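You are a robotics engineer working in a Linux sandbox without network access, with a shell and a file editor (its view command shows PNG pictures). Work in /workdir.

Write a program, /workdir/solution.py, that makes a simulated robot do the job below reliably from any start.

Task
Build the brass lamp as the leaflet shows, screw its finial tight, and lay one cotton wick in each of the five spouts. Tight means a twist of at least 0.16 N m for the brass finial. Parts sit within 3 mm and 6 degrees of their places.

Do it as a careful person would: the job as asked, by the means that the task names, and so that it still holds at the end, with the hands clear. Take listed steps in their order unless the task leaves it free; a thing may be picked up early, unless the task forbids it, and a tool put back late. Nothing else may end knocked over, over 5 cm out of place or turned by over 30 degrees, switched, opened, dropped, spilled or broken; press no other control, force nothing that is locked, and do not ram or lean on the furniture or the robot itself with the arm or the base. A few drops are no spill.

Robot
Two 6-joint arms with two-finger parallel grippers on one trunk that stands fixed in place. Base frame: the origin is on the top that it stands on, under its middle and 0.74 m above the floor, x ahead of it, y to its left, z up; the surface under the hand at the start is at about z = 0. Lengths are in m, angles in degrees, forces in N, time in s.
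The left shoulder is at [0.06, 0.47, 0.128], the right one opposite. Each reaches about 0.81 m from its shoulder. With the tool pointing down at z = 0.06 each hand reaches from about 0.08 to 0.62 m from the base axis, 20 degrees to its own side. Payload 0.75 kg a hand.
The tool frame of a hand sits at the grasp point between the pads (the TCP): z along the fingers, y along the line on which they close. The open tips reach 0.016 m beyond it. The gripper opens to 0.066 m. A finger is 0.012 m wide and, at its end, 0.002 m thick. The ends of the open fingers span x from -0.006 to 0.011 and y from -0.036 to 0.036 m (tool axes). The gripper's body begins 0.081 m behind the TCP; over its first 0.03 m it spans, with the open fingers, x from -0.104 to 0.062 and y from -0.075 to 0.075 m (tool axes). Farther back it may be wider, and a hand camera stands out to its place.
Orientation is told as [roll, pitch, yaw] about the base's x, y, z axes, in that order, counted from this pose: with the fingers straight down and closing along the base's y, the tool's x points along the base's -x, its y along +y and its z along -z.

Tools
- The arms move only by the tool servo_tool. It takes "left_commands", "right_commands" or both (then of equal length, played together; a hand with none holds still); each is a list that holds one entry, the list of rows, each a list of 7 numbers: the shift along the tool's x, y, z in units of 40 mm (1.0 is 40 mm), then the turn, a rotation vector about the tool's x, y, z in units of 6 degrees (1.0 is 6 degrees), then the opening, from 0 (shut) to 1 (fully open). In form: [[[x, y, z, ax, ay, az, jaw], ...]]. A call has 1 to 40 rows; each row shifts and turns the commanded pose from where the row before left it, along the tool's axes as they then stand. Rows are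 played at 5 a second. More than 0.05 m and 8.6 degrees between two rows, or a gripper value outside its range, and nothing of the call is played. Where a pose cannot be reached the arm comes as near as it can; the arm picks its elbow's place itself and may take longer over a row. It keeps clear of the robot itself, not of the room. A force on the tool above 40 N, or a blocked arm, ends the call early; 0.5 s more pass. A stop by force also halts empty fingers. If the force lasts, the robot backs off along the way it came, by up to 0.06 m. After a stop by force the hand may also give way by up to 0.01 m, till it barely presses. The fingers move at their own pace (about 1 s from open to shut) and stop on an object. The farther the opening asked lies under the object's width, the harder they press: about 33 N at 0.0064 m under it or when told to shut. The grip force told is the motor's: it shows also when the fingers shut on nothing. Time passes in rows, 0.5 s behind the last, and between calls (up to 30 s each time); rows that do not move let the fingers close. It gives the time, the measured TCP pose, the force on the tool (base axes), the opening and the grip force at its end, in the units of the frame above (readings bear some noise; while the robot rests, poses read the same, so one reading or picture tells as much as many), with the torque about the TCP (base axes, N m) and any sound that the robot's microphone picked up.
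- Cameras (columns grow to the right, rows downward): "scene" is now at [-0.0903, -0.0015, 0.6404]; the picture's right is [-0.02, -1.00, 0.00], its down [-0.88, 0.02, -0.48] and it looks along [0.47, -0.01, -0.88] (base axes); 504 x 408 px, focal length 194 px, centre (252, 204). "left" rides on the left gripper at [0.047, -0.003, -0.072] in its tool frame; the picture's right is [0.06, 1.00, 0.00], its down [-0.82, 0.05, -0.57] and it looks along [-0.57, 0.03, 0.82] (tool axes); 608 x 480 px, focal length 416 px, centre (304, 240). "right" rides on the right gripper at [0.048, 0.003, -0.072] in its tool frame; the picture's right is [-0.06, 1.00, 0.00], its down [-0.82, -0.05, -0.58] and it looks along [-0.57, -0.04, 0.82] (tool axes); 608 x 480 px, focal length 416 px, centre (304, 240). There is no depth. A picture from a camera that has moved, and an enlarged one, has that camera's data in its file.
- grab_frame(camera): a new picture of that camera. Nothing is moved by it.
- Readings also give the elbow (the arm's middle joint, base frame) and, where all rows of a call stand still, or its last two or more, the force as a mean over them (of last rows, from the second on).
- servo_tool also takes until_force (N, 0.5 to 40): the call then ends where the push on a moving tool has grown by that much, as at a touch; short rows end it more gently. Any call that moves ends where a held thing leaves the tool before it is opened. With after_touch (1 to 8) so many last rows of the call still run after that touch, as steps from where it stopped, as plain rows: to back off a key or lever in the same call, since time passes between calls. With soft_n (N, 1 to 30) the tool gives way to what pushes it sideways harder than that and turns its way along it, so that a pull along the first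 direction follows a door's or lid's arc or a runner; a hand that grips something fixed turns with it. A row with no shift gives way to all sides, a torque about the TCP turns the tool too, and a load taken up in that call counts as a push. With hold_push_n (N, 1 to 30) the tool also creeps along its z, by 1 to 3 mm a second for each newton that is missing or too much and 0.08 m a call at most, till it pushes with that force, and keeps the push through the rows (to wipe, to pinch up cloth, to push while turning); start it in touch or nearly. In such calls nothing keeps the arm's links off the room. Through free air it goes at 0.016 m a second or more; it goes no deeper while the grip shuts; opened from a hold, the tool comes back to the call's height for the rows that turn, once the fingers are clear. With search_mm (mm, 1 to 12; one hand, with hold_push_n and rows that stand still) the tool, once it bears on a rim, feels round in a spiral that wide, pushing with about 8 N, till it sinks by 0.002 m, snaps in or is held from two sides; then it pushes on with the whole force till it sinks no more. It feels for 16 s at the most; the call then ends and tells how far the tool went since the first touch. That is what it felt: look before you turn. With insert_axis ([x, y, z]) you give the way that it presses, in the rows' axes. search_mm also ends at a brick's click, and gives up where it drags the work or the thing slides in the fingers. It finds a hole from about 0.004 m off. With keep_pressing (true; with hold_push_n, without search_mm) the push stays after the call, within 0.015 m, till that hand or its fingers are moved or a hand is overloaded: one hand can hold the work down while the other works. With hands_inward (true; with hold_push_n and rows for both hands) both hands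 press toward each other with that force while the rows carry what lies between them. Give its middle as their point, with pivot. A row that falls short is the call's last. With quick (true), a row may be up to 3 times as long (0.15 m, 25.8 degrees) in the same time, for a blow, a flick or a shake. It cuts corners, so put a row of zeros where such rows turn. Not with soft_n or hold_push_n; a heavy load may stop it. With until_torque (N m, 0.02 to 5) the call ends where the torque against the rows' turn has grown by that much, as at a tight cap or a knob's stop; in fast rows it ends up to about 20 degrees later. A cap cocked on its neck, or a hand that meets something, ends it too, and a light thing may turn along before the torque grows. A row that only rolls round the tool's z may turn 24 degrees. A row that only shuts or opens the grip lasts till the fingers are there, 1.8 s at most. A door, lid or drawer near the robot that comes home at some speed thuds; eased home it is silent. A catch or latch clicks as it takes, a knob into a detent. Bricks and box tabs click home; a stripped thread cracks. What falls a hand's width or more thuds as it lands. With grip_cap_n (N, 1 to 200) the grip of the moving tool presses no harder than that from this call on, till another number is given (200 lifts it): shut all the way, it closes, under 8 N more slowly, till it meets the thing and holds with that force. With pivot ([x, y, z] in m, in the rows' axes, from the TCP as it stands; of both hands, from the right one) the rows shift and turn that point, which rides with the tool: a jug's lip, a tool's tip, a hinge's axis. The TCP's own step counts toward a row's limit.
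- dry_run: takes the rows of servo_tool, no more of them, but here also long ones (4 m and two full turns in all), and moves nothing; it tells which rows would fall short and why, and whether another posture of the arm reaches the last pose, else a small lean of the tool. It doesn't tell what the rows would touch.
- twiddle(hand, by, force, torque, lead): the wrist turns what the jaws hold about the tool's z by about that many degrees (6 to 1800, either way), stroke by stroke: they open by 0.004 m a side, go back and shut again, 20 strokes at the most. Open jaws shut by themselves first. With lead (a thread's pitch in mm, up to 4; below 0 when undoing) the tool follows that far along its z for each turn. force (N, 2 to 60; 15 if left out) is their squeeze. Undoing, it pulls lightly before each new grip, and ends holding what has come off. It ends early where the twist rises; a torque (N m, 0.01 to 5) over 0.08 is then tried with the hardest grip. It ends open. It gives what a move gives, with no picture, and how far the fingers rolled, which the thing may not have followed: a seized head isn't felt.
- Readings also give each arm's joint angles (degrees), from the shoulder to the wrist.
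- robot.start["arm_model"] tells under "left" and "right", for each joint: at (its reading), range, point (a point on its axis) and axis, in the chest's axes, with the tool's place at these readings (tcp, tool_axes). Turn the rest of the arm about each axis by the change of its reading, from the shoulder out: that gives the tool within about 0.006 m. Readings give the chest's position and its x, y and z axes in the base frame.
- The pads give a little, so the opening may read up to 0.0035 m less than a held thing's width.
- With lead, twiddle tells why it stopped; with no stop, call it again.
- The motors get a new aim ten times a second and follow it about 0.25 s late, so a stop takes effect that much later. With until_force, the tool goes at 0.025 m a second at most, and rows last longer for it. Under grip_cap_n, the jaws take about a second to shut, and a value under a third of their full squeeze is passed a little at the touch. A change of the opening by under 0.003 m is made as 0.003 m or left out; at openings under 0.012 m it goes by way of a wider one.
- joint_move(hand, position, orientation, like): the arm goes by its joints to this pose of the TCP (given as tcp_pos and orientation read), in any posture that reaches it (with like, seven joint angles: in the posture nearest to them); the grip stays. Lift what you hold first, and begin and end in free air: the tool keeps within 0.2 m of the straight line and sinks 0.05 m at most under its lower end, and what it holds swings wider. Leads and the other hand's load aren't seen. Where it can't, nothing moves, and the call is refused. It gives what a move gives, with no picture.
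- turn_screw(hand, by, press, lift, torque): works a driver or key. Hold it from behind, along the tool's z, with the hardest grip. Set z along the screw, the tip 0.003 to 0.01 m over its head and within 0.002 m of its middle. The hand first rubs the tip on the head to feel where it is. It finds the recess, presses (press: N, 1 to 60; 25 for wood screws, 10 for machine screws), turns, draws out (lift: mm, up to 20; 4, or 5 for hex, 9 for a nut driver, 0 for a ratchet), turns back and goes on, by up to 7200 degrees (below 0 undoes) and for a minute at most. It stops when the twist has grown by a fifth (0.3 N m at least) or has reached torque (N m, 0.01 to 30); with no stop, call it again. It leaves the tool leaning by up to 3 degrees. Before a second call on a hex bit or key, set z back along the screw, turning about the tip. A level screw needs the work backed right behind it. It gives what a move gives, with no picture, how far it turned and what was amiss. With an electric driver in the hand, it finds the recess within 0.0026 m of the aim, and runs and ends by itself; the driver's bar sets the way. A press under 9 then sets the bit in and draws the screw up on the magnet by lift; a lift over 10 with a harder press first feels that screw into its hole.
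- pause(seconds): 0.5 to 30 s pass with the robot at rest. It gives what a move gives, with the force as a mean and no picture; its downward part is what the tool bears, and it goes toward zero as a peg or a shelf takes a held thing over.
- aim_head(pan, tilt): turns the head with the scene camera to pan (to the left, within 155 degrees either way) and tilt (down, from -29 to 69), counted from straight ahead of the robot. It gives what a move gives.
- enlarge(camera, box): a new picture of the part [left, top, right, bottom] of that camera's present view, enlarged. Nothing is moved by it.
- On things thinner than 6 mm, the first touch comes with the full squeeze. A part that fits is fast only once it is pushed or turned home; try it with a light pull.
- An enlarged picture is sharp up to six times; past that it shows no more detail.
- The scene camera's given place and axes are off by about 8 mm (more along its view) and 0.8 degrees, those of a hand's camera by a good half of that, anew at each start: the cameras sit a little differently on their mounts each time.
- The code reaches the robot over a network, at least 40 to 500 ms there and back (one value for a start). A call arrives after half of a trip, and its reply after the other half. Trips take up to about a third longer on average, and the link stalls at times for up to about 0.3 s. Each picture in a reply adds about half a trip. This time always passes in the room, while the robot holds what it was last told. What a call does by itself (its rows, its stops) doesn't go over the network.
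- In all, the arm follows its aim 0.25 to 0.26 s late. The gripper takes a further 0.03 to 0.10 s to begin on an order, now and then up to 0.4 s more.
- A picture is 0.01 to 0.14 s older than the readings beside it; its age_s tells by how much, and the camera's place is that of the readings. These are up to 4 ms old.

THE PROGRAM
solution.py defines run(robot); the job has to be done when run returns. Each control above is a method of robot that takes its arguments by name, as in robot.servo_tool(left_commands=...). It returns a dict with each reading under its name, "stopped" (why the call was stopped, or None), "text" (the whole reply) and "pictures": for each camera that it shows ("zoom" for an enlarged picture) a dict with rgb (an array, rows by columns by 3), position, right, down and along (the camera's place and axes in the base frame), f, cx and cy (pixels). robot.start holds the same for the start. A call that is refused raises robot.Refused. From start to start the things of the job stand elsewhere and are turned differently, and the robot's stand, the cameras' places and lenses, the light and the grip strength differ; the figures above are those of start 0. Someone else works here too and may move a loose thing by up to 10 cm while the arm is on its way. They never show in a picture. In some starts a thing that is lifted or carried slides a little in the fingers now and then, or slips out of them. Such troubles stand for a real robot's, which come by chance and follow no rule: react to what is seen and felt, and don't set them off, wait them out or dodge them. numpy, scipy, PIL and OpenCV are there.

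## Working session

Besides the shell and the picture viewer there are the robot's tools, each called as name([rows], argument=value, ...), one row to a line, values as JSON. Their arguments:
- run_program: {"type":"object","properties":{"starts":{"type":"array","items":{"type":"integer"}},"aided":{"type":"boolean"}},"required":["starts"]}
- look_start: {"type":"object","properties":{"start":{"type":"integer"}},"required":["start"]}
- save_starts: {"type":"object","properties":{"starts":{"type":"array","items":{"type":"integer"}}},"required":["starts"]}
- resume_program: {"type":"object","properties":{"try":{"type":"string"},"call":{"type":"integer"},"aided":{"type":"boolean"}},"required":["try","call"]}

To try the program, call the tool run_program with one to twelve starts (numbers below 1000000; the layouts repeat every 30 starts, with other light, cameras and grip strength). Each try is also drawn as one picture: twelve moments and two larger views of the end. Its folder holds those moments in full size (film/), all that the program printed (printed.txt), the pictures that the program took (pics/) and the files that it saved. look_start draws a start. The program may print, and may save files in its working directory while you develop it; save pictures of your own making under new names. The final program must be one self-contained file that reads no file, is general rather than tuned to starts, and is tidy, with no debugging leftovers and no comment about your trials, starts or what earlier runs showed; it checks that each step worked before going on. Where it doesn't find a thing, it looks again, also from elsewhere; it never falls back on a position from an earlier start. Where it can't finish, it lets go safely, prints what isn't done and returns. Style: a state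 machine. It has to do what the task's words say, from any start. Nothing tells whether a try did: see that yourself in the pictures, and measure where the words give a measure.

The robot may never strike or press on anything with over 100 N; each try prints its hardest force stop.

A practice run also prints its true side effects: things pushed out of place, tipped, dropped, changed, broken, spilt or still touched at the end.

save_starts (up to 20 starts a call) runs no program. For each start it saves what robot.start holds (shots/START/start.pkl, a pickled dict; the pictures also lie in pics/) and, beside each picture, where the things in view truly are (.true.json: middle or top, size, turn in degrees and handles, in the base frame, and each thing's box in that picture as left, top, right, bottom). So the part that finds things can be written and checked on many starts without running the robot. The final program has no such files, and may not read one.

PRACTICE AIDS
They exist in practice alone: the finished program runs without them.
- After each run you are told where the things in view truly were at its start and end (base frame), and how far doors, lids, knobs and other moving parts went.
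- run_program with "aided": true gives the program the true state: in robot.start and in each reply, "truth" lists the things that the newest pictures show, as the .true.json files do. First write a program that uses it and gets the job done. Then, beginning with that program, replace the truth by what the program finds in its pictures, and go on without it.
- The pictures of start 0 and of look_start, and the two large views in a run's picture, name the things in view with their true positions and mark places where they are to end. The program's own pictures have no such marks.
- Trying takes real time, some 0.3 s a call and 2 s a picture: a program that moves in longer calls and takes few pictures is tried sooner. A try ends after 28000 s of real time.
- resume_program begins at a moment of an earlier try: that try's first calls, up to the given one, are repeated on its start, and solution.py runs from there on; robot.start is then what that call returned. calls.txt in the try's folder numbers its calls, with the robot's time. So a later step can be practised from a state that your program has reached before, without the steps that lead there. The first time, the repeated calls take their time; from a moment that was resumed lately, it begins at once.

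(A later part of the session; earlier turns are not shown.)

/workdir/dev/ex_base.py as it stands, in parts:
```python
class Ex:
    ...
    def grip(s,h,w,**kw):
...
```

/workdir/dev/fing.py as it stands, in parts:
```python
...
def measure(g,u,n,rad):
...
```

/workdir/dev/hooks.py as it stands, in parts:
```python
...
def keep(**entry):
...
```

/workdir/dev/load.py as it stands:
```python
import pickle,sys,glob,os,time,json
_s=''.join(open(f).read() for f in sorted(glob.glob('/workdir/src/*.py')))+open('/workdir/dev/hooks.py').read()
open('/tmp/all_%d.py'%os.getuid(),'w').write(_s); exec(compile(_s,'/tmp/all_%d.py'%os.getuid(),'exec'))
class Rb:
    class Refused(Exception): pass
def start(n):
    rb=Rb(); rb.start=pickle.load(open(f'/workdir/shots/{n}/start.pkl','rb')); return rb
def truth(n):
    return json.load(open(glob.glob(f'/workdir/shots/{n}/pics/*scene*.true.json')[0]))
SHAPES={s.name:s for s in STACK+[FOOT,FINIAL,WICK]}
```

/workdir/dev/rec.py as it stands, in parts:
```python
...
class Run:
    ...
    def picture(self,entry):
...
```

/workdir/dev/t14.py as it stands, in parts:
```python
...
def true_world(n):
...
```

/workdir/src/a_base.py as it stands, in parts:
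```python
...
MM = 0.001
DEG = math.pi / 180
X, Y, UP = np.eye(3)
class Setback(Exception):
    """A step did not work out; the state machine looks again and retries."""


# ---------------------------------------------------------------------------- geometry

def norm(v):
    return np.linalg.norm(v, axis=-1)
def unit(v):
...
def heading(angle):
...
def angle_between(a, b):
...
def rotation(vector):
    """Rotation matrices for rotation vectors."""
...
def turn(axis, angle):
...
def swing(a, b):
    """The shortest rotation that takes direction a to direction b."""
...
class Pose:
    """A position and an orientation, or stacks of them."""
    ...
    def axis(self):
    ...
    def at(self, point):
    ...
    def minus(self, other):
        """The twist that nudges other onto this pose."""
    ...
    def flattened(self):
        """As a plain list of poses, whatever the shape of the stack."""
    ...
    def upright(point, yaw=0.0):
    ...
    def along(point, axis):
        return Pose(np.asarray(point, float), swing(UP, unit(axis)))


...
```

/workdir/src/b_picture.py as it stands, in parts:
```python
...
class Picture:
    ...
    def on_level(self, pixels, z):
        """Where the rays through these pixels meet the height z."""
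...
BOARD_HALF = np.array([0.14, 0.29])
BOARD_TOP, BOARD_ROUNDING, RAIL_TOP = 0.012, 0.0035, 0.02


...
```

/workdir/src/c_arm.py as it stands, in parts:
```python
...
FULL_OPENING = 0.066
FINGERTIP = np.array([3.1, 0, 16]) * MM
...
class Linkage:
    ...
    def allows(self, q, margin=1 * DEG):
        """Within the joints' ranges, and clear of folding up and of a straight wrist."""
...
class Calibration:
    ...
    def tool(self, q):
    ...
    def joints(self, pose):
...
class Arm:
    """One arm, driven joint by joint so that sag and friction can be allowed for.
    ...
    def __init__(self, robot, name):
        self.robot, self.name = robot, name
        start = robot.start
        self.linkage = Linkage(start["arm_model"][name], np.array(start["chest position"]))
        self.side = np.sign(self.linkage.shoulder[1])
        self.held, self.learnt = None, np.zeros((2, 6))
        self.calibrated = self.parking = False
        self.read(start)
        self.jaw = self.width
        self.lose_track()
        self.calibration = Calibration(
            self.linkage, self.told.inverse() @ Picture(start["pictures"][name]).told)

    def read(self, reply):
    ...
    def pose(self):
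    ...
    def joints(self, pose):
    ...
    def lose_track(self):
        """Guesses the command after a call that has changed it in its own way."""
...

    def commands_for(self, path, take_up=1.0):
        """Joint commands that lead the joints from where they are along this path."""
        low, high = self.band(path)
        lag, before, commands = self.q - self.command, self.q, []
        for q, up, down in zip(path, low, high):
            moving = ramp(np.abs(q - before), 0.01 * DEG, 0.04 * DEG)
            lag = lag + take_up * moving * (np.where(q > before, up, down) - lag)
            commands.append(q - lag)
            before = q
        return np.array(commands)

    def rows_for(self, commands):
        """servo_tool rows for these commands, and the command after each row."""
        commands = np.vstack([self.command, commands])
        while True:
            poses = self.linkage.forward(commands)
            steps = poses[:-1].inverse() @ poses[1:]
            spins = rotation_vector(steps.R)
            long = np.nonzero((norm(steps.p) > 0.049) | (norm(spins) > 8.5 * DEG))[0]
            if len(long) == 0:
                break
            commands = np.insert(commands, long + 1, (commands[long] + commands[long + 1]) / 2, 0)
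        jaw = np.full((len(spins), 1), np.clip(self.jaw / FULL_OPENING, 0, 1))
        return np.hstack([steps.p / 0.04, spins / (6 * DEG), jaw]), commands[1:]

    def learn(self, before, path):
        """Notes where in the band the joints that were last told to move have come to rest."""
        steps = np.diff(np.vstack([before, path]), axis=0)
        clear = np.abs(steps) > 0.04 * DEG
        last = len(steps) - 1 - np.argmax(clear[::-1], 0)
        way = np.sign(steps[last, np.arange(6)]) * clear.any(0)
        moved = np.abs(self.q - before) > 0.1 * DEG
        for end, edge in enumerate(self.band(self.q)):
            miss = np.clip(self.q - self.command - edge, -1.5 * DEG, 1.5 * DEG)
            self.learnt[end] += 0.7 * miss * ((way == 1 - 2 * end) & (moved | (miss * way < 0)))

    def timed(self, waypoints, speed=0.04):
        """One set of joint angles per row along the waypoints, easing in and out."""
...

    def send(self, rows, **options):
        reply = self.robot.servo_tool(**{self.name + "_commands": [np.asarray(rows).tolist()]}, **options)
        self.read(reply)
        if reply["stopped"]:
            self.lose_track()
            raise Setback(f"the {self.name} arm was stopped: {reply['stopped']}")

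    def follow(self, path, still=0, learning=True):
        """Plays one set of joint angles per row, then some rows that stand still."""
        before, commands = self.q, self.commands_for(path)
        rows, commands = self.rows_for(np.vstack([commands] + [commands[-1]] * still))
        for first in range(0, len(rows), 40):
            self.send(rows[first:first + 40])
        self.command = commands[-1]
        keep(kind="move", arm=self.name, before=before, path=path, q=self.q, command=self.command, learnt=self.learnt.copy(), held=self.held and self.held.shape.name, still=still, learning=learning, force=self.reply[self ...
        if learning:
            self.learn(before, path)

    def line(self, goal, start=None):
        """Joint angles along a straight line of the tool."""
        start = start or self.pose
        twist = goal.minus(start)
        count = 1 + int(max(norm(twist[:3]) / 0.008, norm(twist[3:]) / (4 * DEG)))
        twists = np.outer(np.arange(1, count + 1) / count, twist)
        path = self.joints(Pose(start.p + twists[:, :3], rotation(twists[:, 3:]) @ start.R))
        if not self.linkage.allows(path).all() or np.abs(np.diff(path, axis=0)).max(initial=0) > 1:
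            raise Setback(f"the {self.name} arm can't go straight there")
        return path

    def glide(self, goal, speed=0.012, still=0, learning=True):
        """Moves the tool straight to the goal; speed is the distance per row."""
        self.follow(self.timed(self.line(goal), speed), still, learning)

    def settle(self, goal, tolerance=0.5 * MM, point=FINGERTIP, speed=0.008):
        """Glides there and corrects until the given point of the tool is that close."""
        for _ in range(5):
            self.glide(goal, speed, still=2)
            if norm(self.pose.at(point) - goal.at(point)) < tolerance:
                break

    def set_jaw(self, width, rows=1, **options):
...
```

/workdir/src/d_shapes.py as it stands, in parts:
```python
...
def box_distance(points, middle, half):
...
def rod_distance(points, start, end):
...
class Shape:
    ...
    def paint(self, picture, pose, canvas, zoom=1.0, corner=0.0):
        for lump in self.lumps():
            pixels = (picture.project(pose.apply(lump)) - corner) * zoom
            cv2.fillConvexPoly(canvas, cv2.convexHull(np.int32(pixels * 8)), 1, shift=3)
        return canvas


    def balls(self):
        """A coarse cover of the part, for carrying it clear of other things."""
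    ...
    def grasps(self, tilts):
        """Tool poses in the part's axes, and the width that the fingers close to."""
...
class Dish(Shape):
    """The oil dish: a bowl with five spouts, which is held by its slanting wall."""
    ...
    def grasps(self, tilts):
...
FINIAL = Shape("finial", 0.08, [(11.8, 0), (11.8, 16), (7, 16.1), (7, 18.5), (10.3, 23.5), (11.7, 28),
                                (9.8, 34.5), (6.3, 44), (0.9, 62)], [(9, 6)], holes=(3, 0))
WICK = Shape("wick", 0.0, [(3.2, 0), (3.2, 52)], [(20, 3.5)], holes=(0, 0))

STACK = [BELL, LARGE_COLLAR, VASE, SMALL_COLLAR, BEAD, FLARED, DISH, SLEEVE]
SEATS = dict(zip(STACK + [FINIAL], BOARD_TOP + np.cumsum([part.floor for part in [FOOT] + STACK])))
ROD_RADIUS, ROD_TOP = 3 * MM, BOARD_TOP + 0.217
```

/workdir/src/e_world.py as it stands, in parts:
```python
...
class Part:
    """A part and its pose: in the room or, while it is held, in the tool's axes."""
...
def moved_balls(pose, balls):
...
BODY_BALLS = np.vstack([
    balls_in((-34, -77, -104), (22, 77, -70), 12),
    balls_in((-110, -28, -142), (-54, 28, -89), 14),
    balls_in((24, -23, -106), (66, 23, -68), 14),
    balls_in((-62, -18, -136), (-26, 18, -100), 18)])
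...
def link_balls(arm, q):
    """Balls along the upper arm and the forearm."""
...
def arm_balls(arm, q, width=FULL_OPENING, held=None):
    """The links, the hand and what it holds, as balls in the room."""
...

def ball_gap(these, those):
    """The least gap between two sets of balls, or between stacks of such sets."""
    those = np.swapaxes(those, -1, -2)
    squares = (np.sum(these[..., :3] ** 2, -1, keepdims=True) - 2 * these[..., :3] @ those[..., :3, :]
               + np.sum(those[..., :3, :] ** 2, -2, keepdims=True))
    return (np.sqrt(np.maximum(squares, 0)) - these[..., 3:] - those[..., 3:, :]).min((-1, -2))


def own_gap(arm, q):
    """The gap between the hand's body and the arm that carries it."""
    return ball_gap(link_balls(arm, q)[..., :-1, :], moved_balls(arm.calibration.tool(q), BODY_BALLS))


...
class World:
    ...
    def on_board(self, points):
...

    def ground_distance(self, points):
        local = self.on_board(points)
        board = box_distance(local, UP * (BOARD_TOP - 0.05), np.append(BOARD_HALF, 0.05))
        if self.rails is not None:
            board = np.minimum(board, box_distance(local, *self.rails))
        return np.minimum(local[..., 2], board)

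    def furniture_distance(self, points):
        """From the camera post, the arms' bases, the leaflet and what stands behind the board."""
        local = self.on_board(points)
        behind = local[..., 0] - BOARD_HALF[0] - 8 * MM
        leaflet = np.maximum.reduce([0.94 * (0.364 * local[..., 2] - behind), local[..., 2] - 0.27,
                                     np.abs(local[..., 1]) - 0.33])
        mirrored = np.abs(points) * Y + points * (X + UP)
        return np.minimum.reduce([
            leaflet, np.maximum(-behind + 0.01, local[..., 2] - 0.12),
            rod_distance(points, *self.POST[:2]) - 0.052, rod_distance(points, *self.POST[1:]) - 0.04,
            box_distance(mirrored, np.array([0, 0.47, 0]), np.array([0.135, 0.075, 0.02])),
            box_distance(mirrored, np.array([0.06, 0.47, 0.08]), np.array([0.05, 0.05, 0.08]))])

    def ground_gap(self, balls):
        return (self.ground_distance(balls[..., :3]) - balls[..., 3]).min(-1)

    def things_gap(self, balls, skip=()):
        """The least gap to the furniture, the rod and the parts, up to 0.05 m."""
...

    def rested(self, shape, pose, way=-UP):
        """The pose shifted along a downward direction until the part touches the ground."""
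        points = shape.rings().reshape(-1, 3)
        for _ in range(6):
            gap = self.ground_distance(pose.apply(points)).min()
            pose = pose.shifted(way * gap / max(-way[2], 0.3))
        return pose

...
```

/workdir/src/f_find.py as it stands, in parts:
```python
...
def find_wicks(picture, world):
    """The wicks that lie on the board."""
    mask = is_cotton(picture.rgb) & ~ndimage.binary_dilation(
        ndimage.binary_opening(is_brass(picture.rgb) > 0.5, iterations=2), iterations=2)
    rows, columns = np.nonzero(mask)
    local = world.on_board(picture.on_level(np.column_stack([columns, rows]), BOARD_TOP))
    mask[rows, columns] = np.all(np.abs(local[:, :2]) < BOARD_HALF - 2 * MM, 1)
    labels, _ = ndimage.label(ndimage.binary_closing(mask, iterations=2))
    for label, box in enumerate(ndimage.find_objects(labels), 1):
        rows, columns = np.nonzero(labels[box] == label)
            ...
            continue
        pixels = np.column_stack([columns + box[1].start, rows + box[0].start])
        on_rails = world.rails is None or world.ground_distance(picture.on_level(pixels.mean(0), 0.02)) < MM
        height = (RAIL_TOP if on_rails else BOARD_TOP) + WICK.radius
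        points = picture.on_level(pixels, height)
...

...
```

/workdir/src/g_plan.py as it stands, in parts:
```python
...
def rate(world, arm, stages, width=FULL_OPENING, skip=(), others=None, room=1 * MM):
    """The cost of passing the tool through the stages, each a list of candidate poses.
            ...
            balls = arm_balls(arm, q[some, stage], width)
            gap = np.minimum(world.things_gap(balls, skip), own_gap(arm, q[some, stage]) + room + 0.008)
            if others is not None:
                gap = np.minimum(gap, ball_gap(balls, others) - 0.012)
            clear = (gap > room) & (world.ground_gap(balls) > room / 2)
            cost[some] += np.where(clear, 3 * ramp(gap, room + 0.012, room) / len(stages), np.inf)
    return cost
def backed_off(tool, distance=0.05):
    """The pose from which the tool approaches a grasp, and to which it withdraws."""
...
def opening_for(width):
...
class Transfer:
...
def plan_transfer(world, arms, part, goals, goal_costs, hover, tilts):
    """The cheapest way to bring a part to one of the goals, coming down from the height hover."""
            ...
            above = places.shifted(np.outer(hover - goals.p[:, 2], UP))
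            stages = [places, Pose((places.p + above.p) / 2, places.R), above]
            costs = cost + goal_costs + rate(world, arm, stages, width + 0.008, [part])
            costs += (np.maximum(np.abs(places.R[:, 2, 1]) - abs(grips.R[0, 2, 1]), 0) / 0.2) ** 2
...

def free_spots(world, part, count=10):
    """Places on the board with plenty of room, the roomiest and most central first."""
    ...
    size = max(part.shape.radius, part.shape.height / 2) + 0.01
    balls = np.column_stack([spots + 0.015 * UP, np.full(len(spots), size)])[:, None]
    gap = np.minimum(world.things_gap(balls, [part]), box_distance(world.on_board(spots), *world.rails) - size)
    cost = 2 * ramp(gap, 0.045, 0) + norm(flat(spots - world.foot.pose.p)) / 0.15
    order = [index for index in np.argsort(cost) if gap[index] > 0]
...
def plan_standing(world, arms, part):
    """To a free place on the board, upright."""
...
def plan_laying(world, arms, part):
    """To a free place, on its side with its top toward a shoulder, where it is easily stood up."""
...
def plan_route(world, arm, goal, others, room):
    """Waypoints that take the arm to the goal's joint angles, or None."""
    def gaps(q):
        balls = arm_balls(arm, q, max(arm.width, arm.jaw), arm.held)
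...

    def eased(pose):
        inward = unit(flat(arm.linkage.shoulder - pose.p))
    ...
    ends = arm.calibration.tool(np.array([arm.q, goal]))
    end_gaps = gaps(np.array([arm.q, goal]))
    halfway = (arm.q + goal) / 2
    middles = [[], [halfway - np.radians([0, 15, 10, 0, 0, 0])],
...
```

View /workdir/pics/a.png

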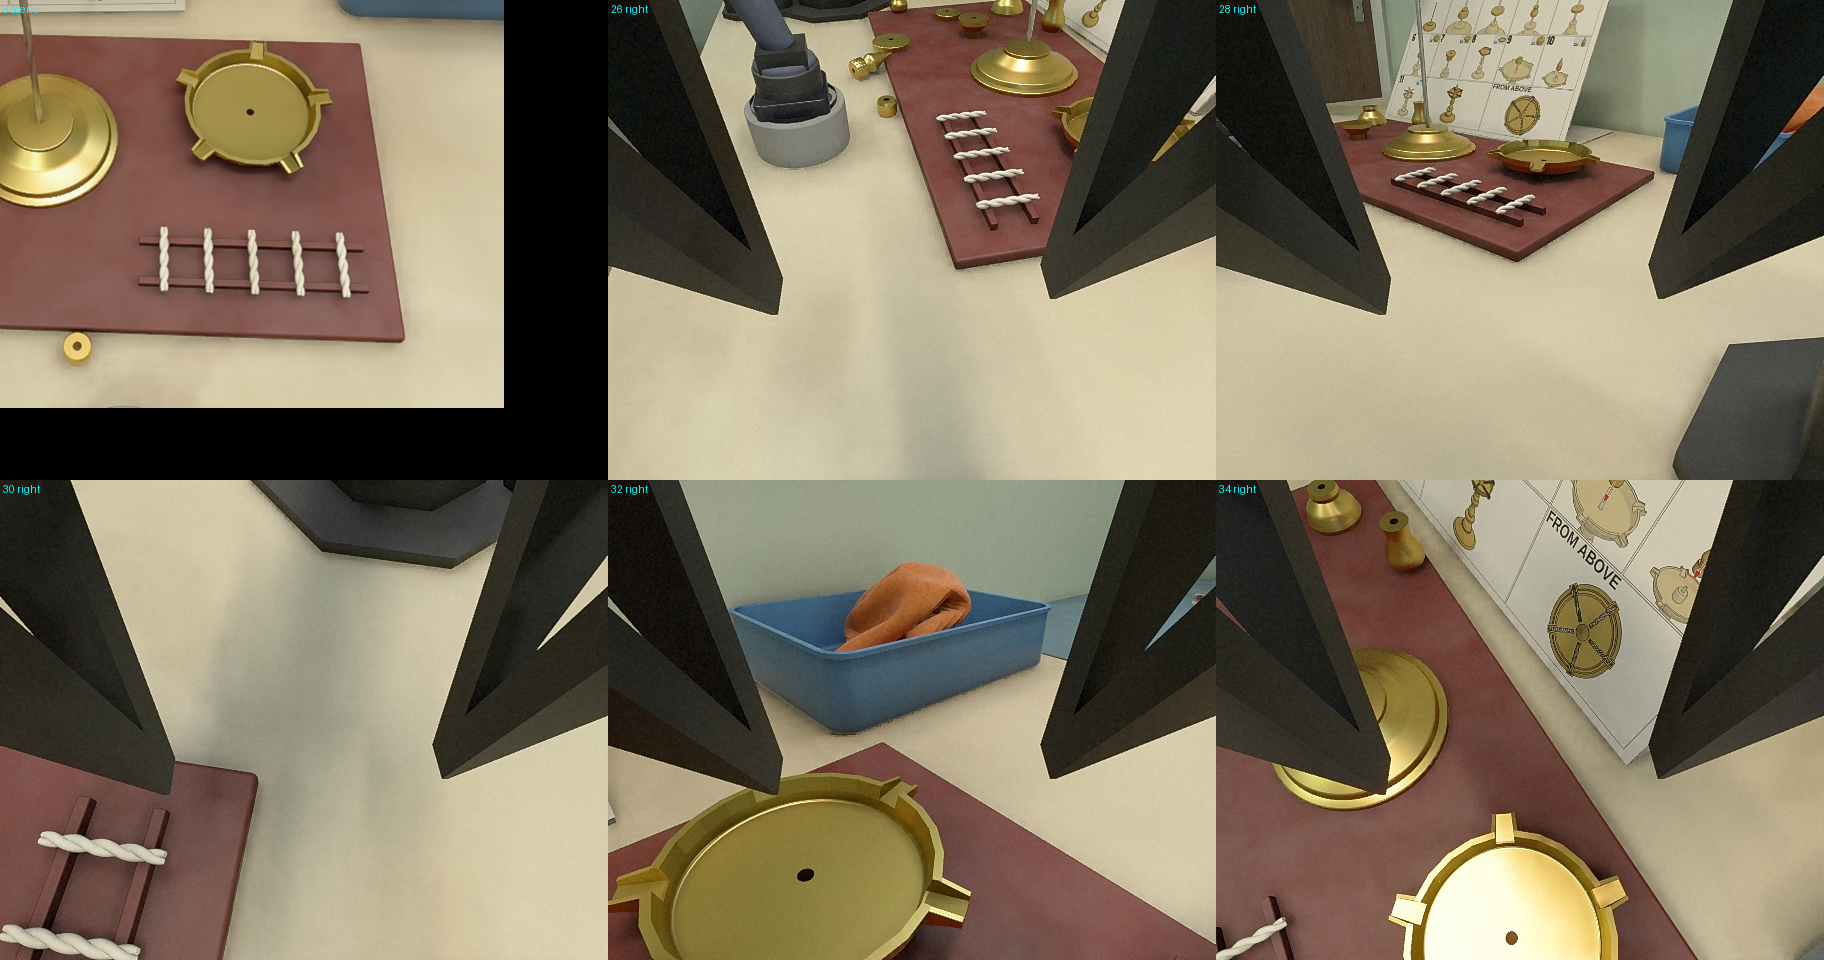

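```bash
cd /workdir; cp -r src /tmp/src_v1; python - <<'EOF'
import re
def sub(path, old, new, count=1):
    s=open(path).read()
    assert old in s, (path, old)
    open(path,'w').write(s.replace(old,new,count))
# --- picture
sub('src/b_picture.py','''BOARD_TOP, BOARD_ROUNDING, RAIL_TOP = 0.012, 0.0035, 0.02
''','''BOARD_TOP, BOARD_ROUNDING = 0.012, 0.0035
RAIL_TOP, RAIL_OFFSET, RAIL_HALF = 0.02, 0.017, np.array([0.003, 0.09, 0.02])
''')
# --- arm
sub('src/c_arm.py','''        self.calibrated = self.parking = False
''','''        self.calibrated = self.parking = False
        self.bias = np.zeros(3)  # where this arm finds the rod, less where the head sees it
''')
sub('src/c_arm.py','''    def rows_for(self, commands):
        """servo_tool rows for these commands, and the command after each row."""
        commands = np.vstack([self.command, commands])''','''    def rows_for(self, commands, quick):
        """servo_tool rows for these commands."""
        commands = np.vstack([self.command, commands])''')
sub('src/c_arm.py','''norm(spins) > 8.5 * DEG))[0]''','''norm(spins) > (25 if quick else 8.5) * DEG))[0]''')
sub('src/c_arm.py','''spins / (6 * DEG), jaw]), commands[1:]''','''spins / (6 * DEG), jaw])''')
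sub('src/c_arm.py','''    def commands_for(self, path, take_up=1.0):''','''    def commands_for(self, path):''')
sub('src/c_arm.py','''lag + take_up * moving *''','''lag + moving *''')
sub('src/c_arm.py','''self.learnt[end] += 0.7 * miss''','''self.learnt[end] += 0.5 * miss''')
s=open('src/c_arm.py').read()
i=s.index('    def send(self, rows')
s=s[:i]+'''    def send(self, rows, **options):
        reply = self.robot.servo_tool(**{self.name + "_commands": [np.asarray(rows).tolist()]}, **options)
        self.read(reply)
        if reply["stopped"]:
            self.lose_track()
            raise Stopped(f"the {self.name} arm was stopped: {reply['stopped']}")

    def follow(self, path, still=0, learning=True, **options):
        """Plays one set of joint angles per row, then some rows that stand still."""
        if not self.linkage.allows(path, 0).all() or np.abs(np.diff(path, axis=0)).max(initial=0) > 1:
            raise Setback(f"the {self.name} arm can't follow that path")
        before, commands = self.q, self.commands_for(path)
        rows = self.rows_for(np.vstack([commands] + [commands[-1]] * still), options.get("quick"))
        for first in range(0, len(rows), 40):
            self.send(rows[first:first + 40], **options)
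        self.command = commands[-1]
        keep(kind="move", arm=self.name, before=before, path=path, q=self.q, command=self.command, learnt=self.learnt.copy(), held=self.held and self.held.shape.name, still=still, learning=learning, force=self.reply[self.name + "_contact_force"])  # dev
        if learning:
            self.learn(before, path)

    def line(self, start, goal):
        """Joint angles along a straight line of the tool."""
        twist = goal.minus(start)
        count = 1 + int(max(norm(twist[:3]) / 0.008, norm(twist[3:]) / (4 * DEG)))
        twists = np.outer(np.arange(1, count + 1) / count, twist)
        path = self.joints(Pose(start.p + twists[:, :3], rotation(twists[:, 3:]) @ start.R))
        if not self.linkage.allows(path).all():
            raise Setback(f"the {self.name} arm can't go straight there")
        return path

    def glide(self, *goals, speed=0.012, still=0, learning=True):
        """Moves the tool straight from goal to goal; speed is the distance per row."""
        lines = [self.line(start, goal) for start, goal in zip((self.pose, *goals), goals)]
        self.follow(self.timed(np.vstack(lines), speed), still, learning)

    def settle(self, goal, tolerance, point=FINGERTIP):
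        """Glides there and corrects until the given point of the tool is that close."""
        for _ in range(3):
            self.glide(goal, speed=0.008, still=2)
            if norm(self.pose.at(point) - goal.at(point)) < tolerance:
                break

    def set_jaw(self, width, rows=1, **options):
        self.jaw = width
        self.send([[0.0] * 6 + [float(np.clip(width / FULL_OPENING, 0, 1))]] * rows, **options)

'''
open('src/c_arm.py','w').write(s)
sub('src/a_base.py','''    """A step did not work out; the state machine looks again and retries."""
''','''    """A step did not work out; the state machine looks again and retries."""


class Stopped(Setback):
    """The robot has ended a move early."""
''')
# --- shapes
sub('src/d_shapes.py','''(0.9, 62)], [(9, 6)], holes=(3, 0))''','''(0.9, 62)], [(11, 5)], holes=(3, 0))''')
sub('src/d_shapes.py','''        return canvas


    def balls''','''        return canvas

    def balls''')
# --- world
sub('src/e_world.py','''def ball_gap(these, those):
    """The least gap between two sets of balls, or between stacks of such sets."""''','''def ball_gaps(these, those):
    """The gap between each of these balls and the nearest of those."""''')
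sub('src/e_world.py','''- those[..., 3:, :]).min((-1, -2))''','''- those[..., 3:, :]).min(-1)''')
sub('src/e_world.py','''    return ball_gap(link_balls(arm, q)[..., :-1, :], moved_balls(arm.calibration.tool(q), BODY_BALLS))''','''    body = moved_balls(arm.calibration.tool(q), BODY_BALLS)
    return ball_gaps(link_balls(arm, q)[..., :-1, :], body).min(-1)''')
s=open('src/e_world.py').read()
a=s.index('    def ground_distance'); b=s.index('    def furniture_distance')
s=s[:a]+'''    def rails_distance(self, points):
        if self.rails is None:
            return np.inf
        return box_distance(np.abs(self.on_board(points) - self.rails), RAIL_OFFSET * X, RAIL_HALF)

    def ground_distance(self, points):
        local = self.on_board(points)
        board = box_distance(local, UP * (BOARD_TOP - 0.05), np.append(BOARD_HALF, 0.05))
        return np.minimum(np.minimum(local[..., 2], board), self.rails_distance(points))

'''+s[b:]
a=s.index('    def ground_gap'); b=s.index('    def rested')
s=s[:a]+'''    def parts_distance(self, points, skip=()):
        """From the rod and the parts, up to 0.1 m."""
        distance = np.full(points.shape[:-1], 0.1)
        if self.foot and self.foot not in skip:
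            rod = rod_distance(points, self.rod(0.03), self.rod(ROD_TOP - ROD_RADIUS)) - ROD_RADIUS
            distance = np.minimum(distance, rod)
        for part in [self.foot] + self.built + self.loose:
            if part and part not in skip:
                size = max(part.shape.radius, part.shape.height / 2)
                near = np.sum((points - part.middle) ** 2, -1) < (size + 0.08) ** 2
                local = (points[near] - part.pose.p) @ part.pose.R
                distance[near] = np.minimum(distance[near], part.shape.distance(local))
        return distance

    def gaps(self, balls, skip=()):
        """Each ball's gaps to the ground, to the furniture and to the parts."""
        points = balls[..., :3]
        return np.array([self.ground_distance(points), self.furniture_distance(points),
                         self.parts_distance(points, skip)]) - balls[..., 3]

'''+s[b:]
open('src/e_world.py','w').write(s)
# --- find
sub('src/f_find.py','''        on_rails = world.rails is None or world.ground_distance(picture.on_level(pixels.mean(0), 0.02)) < MM
''','''        on_rails = (world.rails is None
                    or world.rails_distance(picture.on_level(pixels.mean(0), RAIL_TOP)) < RAIL_OFFSET)
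''')
# --- plan
sub('src/g_plan.py','''            gap = np.minimum(world.things_gap(balls, skip), own_gap(arm, q[some, stage]) + room + 0.008)
            if others is not None:
                gap = np.minimum(gap, ball_gap(balls, others) - 0.012)
            clear = (gap > room) & (world.ground_gap(balls) > room / 2)
''','''            ground, furniture, parts = world.gaps(balls, skip).min(-1)
            gap = np.minimum.reduce([furniture, parts, own_gap(arm, q[some, stage]) + room + 0.008])
            if others is not None:
                gap = np.minimum(gap, ball_gaps(balls, others).min(-1) - 0.012)
            clear = (gap > room) & (ground > room / 2)
''')
sub('src/g_plan.py','''            stages = [places, Pose((places.p + above.p) / 2, places.R), above]
            costs = cost + goal_costs + rate(world, arm, stages, width + 0.008, [part])''','''            stages = [places, backed_off(places), Pose((places.p + above.p) / 2, places.R), above]
            costs = cost + goal_costs + rate(world, arm, stages, opening_for(width), [part])''')
sub('src/g_plan.py','''    balls = np.column_stack([spots + 0.015 * UP, np.full(len(spots), size)])[:, None]
    gap = np.minimum(world.things_gap(balls, [part]), box_distance(world.on_board(spots), *world.rails) - size)
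''','''    gap = np.minimum(world.parts_distance(spots + 0.015 * UP, [part]), world.rails_distance(spots)) - size
''')
s=open('src/g_plan.py').read()
a=s.index('    def gaps(q):'); b=s.index('    def eased(pose):')
s=s[:a]+'''    def measure(q):
        balls = arm_balls(arm, q, max(arm.width, arm.jaw), arm.held)
        return balls[..., :3], np.vstack([world.gaps(balls), [ball_gaps(balls, others) - 0.01]])

    def clear(waypoints):
        """Whether every ball keeps the room, or gains on what little it has at the ends."""
        path = arm.timed(waypoints, 0.015)
        if not arm.linkage.allows(path, 0).all() or own_gap(arm, path).min() < own_room:
            return False
        places, gaps = measure(path)
        needed = np.minimum(*(gap - 2 * MM + 0.25 * norm(places - place) for place, gap in zip(
            end_places, np.moveaxis(end_gaps, 1, 0)[:, :, None])))
        return np.all(gaps > np.minimum(needed, room))

'''+s[b:]
s=s.replace('''    end_gaps = gaps(np.array([arm.q, goal]))
''','''    end_places, end_gaps = measure(np.array([arm.q, goal]))
    own_room = min(0, own_gap(arm, np.array([arm.q, goal])).min() - 3 * MM)
''')
open('src/g_plan.py','w').write(s)
EOF
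cat dev/t14.py
```

```text
exec(open('/workdir/dev/load.py').read())
def true_world(n):
    T=truth(n)['things']; b=[t for t in T if 'board' in t['name']]; f=[t for t in T if 'foot' in t['name']][0]['centre']
    W=World(Pose.upright([*(b[0]['centre'][:2] if b else (f[0]-.025,f[1])),0.])); W.rails=(np.array([-0.085,-0.175,0]),np.array([0.02,0.09,0.02]))
    W.foot=Part(FOOT,Pose.upright([f[0],f[1],0.012]))
    for t in T:
        s=[s for s in SEATS if s.name in t['name']]
        if s:
            s=s[0]; tilt=t['tilt']*DEG; yaw=t['yaw']*DEG-math.pi/2
            if s is LARGE_COLLAR and tilt>0.1: yaw=math.pi
            R=turn(UP,yaw)@turn(Y,tilt); W.loose.append(Part(s,W.rested(s,Pose(np.array(t['centre'])-R@s.middle,R))))
    for k in range(5): W.loose.append(Part(WICK,Pose.along(W.board.at([-0.085-0.026,-0.105-0.035*k,0.0232]),X)))
    return W
if __name__=='__main__':
  for n in map(int,sys.argv[1:]):
    W=true_world(n); rb=start(n); arms=[Arm(rb,h) for h in('left','right')]; print('start',n,W.foot.pose.p)
    t0=time.time(); print('  cal',[len(plan_calibration(W,a)) for a in arms],time.time()-t0)
    for s in STACK+[FINIAL]:
        part=[p for p in W.loose if p.shape is s]
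        if part:
          part=part[0]; t0=time.time()
          for pl in (plan_threading,plan_standing,plan_laying)[s is FINIAL:]:
            P=pl(W,arms,part)
            if P: break
          if P: print('  %-13s %-14s %-5s cost %.1f tilt %3.0f slide %3.0f'%(s.name,pl.__name__,P.arm.name,P.cost,angle_between(P.grip.axis,-UP)/DEG,(P.goal.p[2]-SEATS[s])/MM),np.round(np.degrees(P.arm.joints(part.pose@P.grip))),np.round(np.degrees(P.arm.joints(P.goal@P.grip))),'%.1fs'%(time.time()-t0))
          else: print('  ',s.name,'NONE')
          W.loose.remove(part)
        W.built.append(Part(s,Pose.upright(W.rod(SEATS[s]))))
```

```bash
cd /workdir; python - <<'EOF'
def sub(path, old, new, count=1):
    s=open(path).read()
    assert old in s, (path, old)
    open(path,'w').write(s.replace(old,new,count))
sub('src/d_shapes.py','''ROD_RADIUS, ROD_TOP = 3 * MM, BOARD_TOP + 0.217
''','''ROD_RADIUS, ROD_TOP = 3 * MM, BOARD_TOP + 0.217
PITCH = 1 * MM
WICK_SEATS = Pose(np.zeros(3), Dish.SPOUT_AXES) @ Pose(np.array([20, 0, 15.2]) * MM, turn(Y, 80 * DEG))
''')
sub('src/d_shapes.py','[(20, 3.5)], holes=(0, 0))','[(19.5, 3.5)], holes=(0, 0))')
sub('src/a_base.py','''        return Pose(np.asarray(point, float), swing(UP, unit(axis)))''','''        return Pose(np.asarray(point, float),
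                    turn(UP, math.atan2(axis[1], axis[0])) @ turn(Y, angle_between(axis, UP)))''')
sub('src/g_plan.py','''def free_spots(''','''def plan_wick(world, arms, wick, seats):
    """To one of these seats in the dish, rolled about its length if that helps the arm."""
    rolls = Pose.upright(np.zeros(3), np.arange(0, 360, 10) * DEG)
    goals = (seats[:, None] @ rolls).flattened()
    return plan_transfer(world, arms, wick, goals, 0.0, seats.p[0, 2] + 0.03, range(45, 136, 5))


@dataclass
class Stroke:
    """How an arm turns the finial: with the tool at this tilt, half either way from a heading."""
    arm: Arm
    tilt: int
    yaw: float
    half: float

    @property
    def step(self):
        """The turn per row that keeps the wrist at an easy pace."""
        return min(22 * DEG, 0.065 / max(math.sin(self.tilt * DEG), 0.01))

    @property
    def pace(self):
        return self.half / (20 + 4 * self.half / self.step)

    def tool(self, point):
        """The tool's pose in the middle of a stroke, with the finial's foot at that point."""
        return Pose.upright(point, self.yaw) @ next(FINIAL.grasps([self.tilt * DEG]))[0]


def plan_strokes(world, arms, skip):
    """The longest sweep about the rod for each arm and each tilt, the quickest first."""
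    yaws, strokes = np.arange(0, 360, 5) * DEG, []
    for arm in arms:
        for tilt in range(0, 41, 5):
            stages = [Stroke(arm, tilt, yaws, 0).tool(world.rod(z)) for z in (ROD_TOP + 5 * MM, SEATS[FINIAL])]
            q = arm.joints(stages[0])
            free = np.isfinite(rate(world, arm, stages, opening_for(2 * FINIAL.radius), skip))
            free &= (q[:, 2] > 15 * DEG) & (q[:, 4] > 20 * DEG)
            onward = free & np.roll(free, -1) & (np.abs(np.roll(q, -1, 0) - q).max(1) < 15 * DEG)
            runs = [np.argmin(np.roll(onward, -first)) for first in range(len(yaws))]
            half = min(max(runs) * 2.5 * DEG, 150 * DEG)
            if half > 15 * DEG:
                strokes.append(Stroke(arm, tilt, yaws[np.argmax(runs)] + max(runs) * 2.5 * DEG, half))
    return sorted(strokes, key=lambda stroke: -stroke.pace)


def plan_screwing(world, stroke, part):
    """To the rod's tip, held as the stroke needs it."""
    goals = Pose.upright(world.rod(ROD_TOP), np.array([stroke.yaw]))
    return plan_transfer(world, [stroke.arm], part, goals, 0.0, ROD_TOP + 0.02, [stroke.tilt])


def free_spots(''')
sub('dev/t14.py','W.rails=(np.array([-0.085,-0.175,0]),np.array([0.02,0.09,0.02]))','W.rails=np.array([-0.085,-0.175,0])')
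EOF
cat > dev/t15.py <<'EOF'
__name__='x'
exec(open('/workdir/dev/t14.py').read())
for n in map(int,sys.argv[1:]):
    W=true_world(n); rb=start(n); arms=[Arm(rb,h) for h in('left','right')]; print('start',n,W.foot.pose.p)
    W.loose=[p for p in W.loose if p.shape in (FINIAL,WICK)]; W.built=[Part(s,Pose.upright(W.rod(SEATS[s]),0.3*n)) for s in STACK]
    fin=[p for p in W.loose if p.shape is FINIAL]
    t0=time.time(); S=plan_strokes(W,arms,fin)
    print('  strokes',[(s.arm.name[0],s.tilt,round(2*s.half/DEG)) for s in S[:6]],'%.1fs'%(time.time()-t0))
    if fin:
        P=plan_standing(W,arms,fin[0])
        if P:
            fin[0].pose=P.goal; print('  stand',P.arm.name,'%.1f'%P.cost,W.on_board(P.goal.p),[bool(plan_screwing(W,s,fin[0])) for s in S[:4]])
        else: print('  NO STAND')
        W.loose.remove(fin[0])
    W.built.append(Part(FINIAL,Pose.upright(W.rod(SEATS[FINIAL]))))
    seats=W.built[6].pose@WICK_SEATS
    for k in range(5):
        out=[]
        for a in arms:
            for w in (W.loose[0],W.loose[4]):
                P=plan_wick(W,[a],w,seats[k:k+1])
                out.append('%s %4.1f t%3.0f r%3.0f'%(a.name[0],P.cost,angle_between(P.grip.axis,UP)/DEG,math.asin((P.goal@P.grip).R[2,1])/DEG) if P else '%s ---- ---- ----'%a.name[0])
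        print('   spout %4.0f'%(math.atan2(*seats.axis[k][1::-1])/DEG),' | '.join(out))
EOF
time python dev/t15.py 0 2 4 11 13
```

```text
start 0 [ 0.23 -0.02  0.01]
  strokes [('r', 0, 300), ('r', 5, 290), ('r', 10, 270), ('r', 15, 240), ('l', 10, 140), ('l', 15, 155)] 0.6s
  NO STAND
   spout    0 l ---- ---- ---- | l ---- ---- ---- | r  1.3 t 90 r  0 | r  1.8 t 90 r -0
   spout   72 l  5.6 t 80 r  0 | l ---- ---- ---- | r  1.5 t 90 r  0 | r  1.9 t 90 r -0
   spout  144 l  4.9 t 80 r  0 | l ---- ---- ---- | r  1.4 t 95 r -0 | r  1.9 t 95 r  0
   spout -144 l ---- ---- ---- | l ---- ---- ---- | r  1.7 t 80 r -0 | r  2.2 t115 r  0
   spout  -72 l ---- ---- ---- | l ---- ---- ---- | r  2.2 t 75 r -0 | r  1.7 t115 r  0
start 2 [0.38 0.03 0.01]
  strokes [('l', 15, 100), ('l', 20, 120), ('l', 25, 135), ('l', 30, 140), ('l', 35, 150), ('l', 40, 155)] 0.3s
  NO STAND
   spout   34 l ---- ---- ---- | l ---- ---- ---- | r ---- ---- ---- | r ---- ---- ----
   spout  106 l  4.4 t 70 r -0 | l ---- ---- ---- | r ---- ---- ---- | r ---- ---- ----
   spout  178 l  2.9 t 65 r -0 | l ---- ---- ---- | r ---- ---- ---- | r ---- ---- ----
   spout -110 l  4.0 t 70 r  0 | l ---- ---- ---- | r  3.2 t 65 r -0 | r  2.6 t115 r  0
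   spout  -38 l  3.1 t 75 r  0 | l ---- ---- ---- | r ---- ---- ---- | r ---- ---- ----
start 4 [0.28 0.08 0.01]
  strokes [('l', 0, 300), ('l', 5, 300), ('l', 10, 290), ('l', 15, 275), ('l', 20, 255), ('l', 25, 240)] 0.5s
  stand left 2.5 [-0.07  0.12  0.01] [True, True, True, True]
   spout   69 l  2.3 t 90 r  0 | l  5.6 t 90 r  0 | r  3.1 t 70 r  0 | r  3.0 t110 r -0
   spout  141 l  3.4 t 80 r  0 | l  6.3 t 75 r -0 | r ---- ---- ---- | r ---- ---- ----
   spout -147 l  2.1 t 85 r -0 | l  5.4 t 85 r -0 | r ---- ---- ---- | r ---- ---- ----
   spout  -75 l  2.3 t 85 r -0 | l  5.6 t 85 r -0 | r ---- ---- ---- | r ---- ---- ----
   spout   -3 l  2.1 t 90 r  0 | l  5.4 t 90 r  0 | r ---- ---- ---- | r ---- ---- ----
start 11 [0.38 0.03 0.01]
  strokes [('l', 15, 100), ('l', 20, 120), ('l', 25, 135), ('l', 30, 140), ('l', 35, 150), ('l', 40, 155)] 0.2s
  stand right 2.7 [-0.07  0.12  0.01] [False, True, True, True]
   spout -171 l ---- ---- ---- | l ---- ---- ---- | r ---- ---- ---- | r ---- ---- ----
   spout  -99 l  3.4 t 75 r  0 | l ---- ---- ---- | r  2.9 t 65 r -0 | r  2.3 t115 r  0
   spout  -27 l  3.0 t 75 r  0 | l ---- ---- ---- | r ---- ---- ---- | r ---- ---- ----
   spout   45 l ---- ---- ---- | l ---- ---- ---- | r  3.2 t 70 r  0 | r  3.3 t 70 r  0
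   spout  117 l  4.8 t 70 r -0 | l ---- ---- ---- | r ---- ---- ---- | r ---- ---- ----
start 13 [0.33 0.03 0.01]
  strokes [('l', 10, 150), ('l', 5, 120), ('l', 15, 160), ('l', 20, 170), ('l', 25, 170), ('l', 30, 175)] 0.3s
  stand left 3.4 [0.02 0.15 0.01] [True, False, True, True]
   spout -137 l  4.1 t 75 r  0 | l ---- ---- ---- | r  2.3 t 65 r -0 | r  2.7 t115 r  0
   spout  -65 l  2.9 t 85 r  0 | l ---- ---- ---- | r ---- ---- ---- | r ---- ---- ----
   spout    7 l  3.0 t 75 r  0 | l ---- ---- ---- | r ---- ---- ---- | r ---- ---- ----
   spout   79 l  3.7 t 75 r -0 | l  9.7 t 75 r -0 | r  2.3 t 75 r  0 | r  2.4 t 75 r  0
   spout  151 l  3.2 t 75 r -0 | l  9.4 t 75 r -0 | r ---- ---- ---- | r ---- ---- ----
real	0m36.308s
user	0m35.718s
sys	0m0.560s
```

```bash
cd /workdir; cat > dev/t16.py <<'EOF'
__name__='x'
exec(open('/workdir/dev/t14.py').read())
for n in map(int,sys.argv[1:]):
    W=true_world(n); rb=start(n); arms=[Arm(rb,h) for h in('left','right')]
    W.loose=[p for p in W.loose if p.shape in (FINIAL,WICK)]; W.built=[Part(s,Pose.upright(W.rod(SEATS[s]),0.3*n)) for s in STACK]
    fin=[p for p in W.loose if p.shape is FINIAL]
    if not fin: print(n,'not shown'); continue
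    out=[]
    for grips in ([(11,5)],[(9,6)],[(28,5)]):
        FINIAL.grips=np.array(grips)*MM
        P=plan_standing(W,arms,fin[0]); Q=None if P else plan_laying(W,arms,fin[0])
        out.append('%s %.1f t%.0f'%(P.arm.name[0],P.cost,angle_between(P.grip.axis,-UP)/DEG) if P else 'lay %s'%(Q and '%.1f'%Q.cost))
    print(n,(fin[0].middle/MM).round(),fin[0].pose.axis,out)
EOF
time python dev/t16.py $(seq 0 29)
```

```text
0 [81.  6. 24.] [-0.1   0.99  0.02] ['lay 3.8', 'lay 3.7', 'lay None']
1 [260. 229.  24.] [0.96 0.28 0.02] ['l 2.3 t45', 'l 2.3 t45', 'l 2.3 t55']
2 [195. -74.  16.] [-0.88  0.11 -0.45] ['lay 1.7', 'r 5.9 t50', 'r 5.9 t55']
3 [126.  25.  12.] [ 0.12 -0.99  0.  ] ['l 2.4 t60', 'l 2.8 t60', 'l 2.4 t65']
4 [ 95. 153.  15.] [ 0.96 -0.26  0.1 ] ['l 2.5 t65', 'l 2.6 t65', 'l 2.6 t65']
5 [197.  41.  16.] [-0.76  0.46 -0.45] ['l 3.9 t65', 'l 3.9 t65', 'l 4.3 t70']
6 [165.  23.  24.] [-0.45  0.89  0.02] ['l 4.1 t60', 'l 4.0 t50', 'l 3.4 t60']
7 [252.   6.  24.] [1.   0.05 0.02] ['lay 2.8', 'lay 2.7', 'lay 2.9']
8 [ 44. 138.  12.] [-0.37  0.93  0.  ] ['l 3.5 t50', 'l 3.4 t50', 'l 3.1 t55']
9 [191. -74.  24.] [0.24 0.97 0.02] ['r 2.3 t55', 'r 2.3 t55', 'r 2.3 t60']
10 [138. 204.  12.] [-0.29 -0.96  0.  ] ['lay None', 'lay None', 'l 2.0 t50']
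11 [230. -18.  24.] [-0.96 -0.29  0.02] ['r 2.7 t40', 'r 2.6 t50', 'r 2.7 t45']
12 [312. 129.  24.] [-0.42  0.91  0.02] ['l 3.4 t60', 'l 3.9 t65', 'l 2.9 t65']
13 [200.  17.  24.] [0.45 0.89 0.02] ['l 3.4 t60', 'l 3.5 t40', 'l 3.3 t65']
14 [207. 143.  43.] [0. 0. 1.] ['l 1.2 t15', 'l 1.2 t5', 'l 1.3 t35']
15 [232. -77.  24.] [ 0.14 -0.99  0.02] ['r 2.7 t60', 'r 2.7 t55', 'r 2.4 t65']
16 [142. 107.  24.] [-0.8  -0.6   0.02] ['lay 1.4', 'lay 1.4', 'lay 1.4']
17 [89. 25. 26.] [-1.    0.05  0.07] ['lay 2.6', 'lay 2.7', 'l 9.4 t70']
18 [ 151. -161.   17.] [ 0.98 -0.03  0.19] ['r 2.1 t55', 'r 2.1 t55', 'r 2.1 t55']
19 [234. -49.  24.] [-0.33 -0.95  0.02] ['r 3.9 t60', 'r 4.1 t55', 'r 3.6 t65']
20 [126.  53.  24.] [-0.51 -0.86  0.02] ['l 2.8 t60', 'l 3.3 t55', 'l 3.0 t65']
21 [268. -73.  24.] [0.05 1.   0.02] ['r 2.4 t55', 'r 2.4 t55', 'r 2.5 t60']
22 [192. 117.  16.] [-0.86 -0.22 -0.45] ['lay 1.8', 'l 3.4 t50', 'l 3.3 t70']
23 [260.  61.  24.] [-0.48  0.87  0.02] ['l 3.9 t60', 'l 4.1 t55', 'l 3.7 t55']
24 [189. 120.  24.] [-0.14  0.99  0.02] ['l 3.3 t60', 'l 3.8 t60', 'l 2.9 t65']
25 [ 57. 104.  12.] [ 0.28 -0.96  0.  ] ['l 5.5 t65', 'l 5.2 t65', 'lay 2.1']
26 [187. -57.  12.] [-0.17 -0.98  0.  ] ['lay None', 'lay None', 'r 5.6 t60']
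27 [134. 138.  24.] [-0.91 -0.41  0.02] ['l 2.8 t50', 'l 2.7 t50', 'l 2.7 t55']
28 [130.  33.  24.] [-0.93 -0.36  0.02] ['lay 2.1', 'lay 2.1', 'lay 2.0']
29 [  65. -167.   12.] [-0.09  1.    0.  ] ['r 4.2 t60', 'r 4.4 t65', 'r 4.4 t55']
real	1m16.253s
user	1m15.479s
sys	0m0.823s
```

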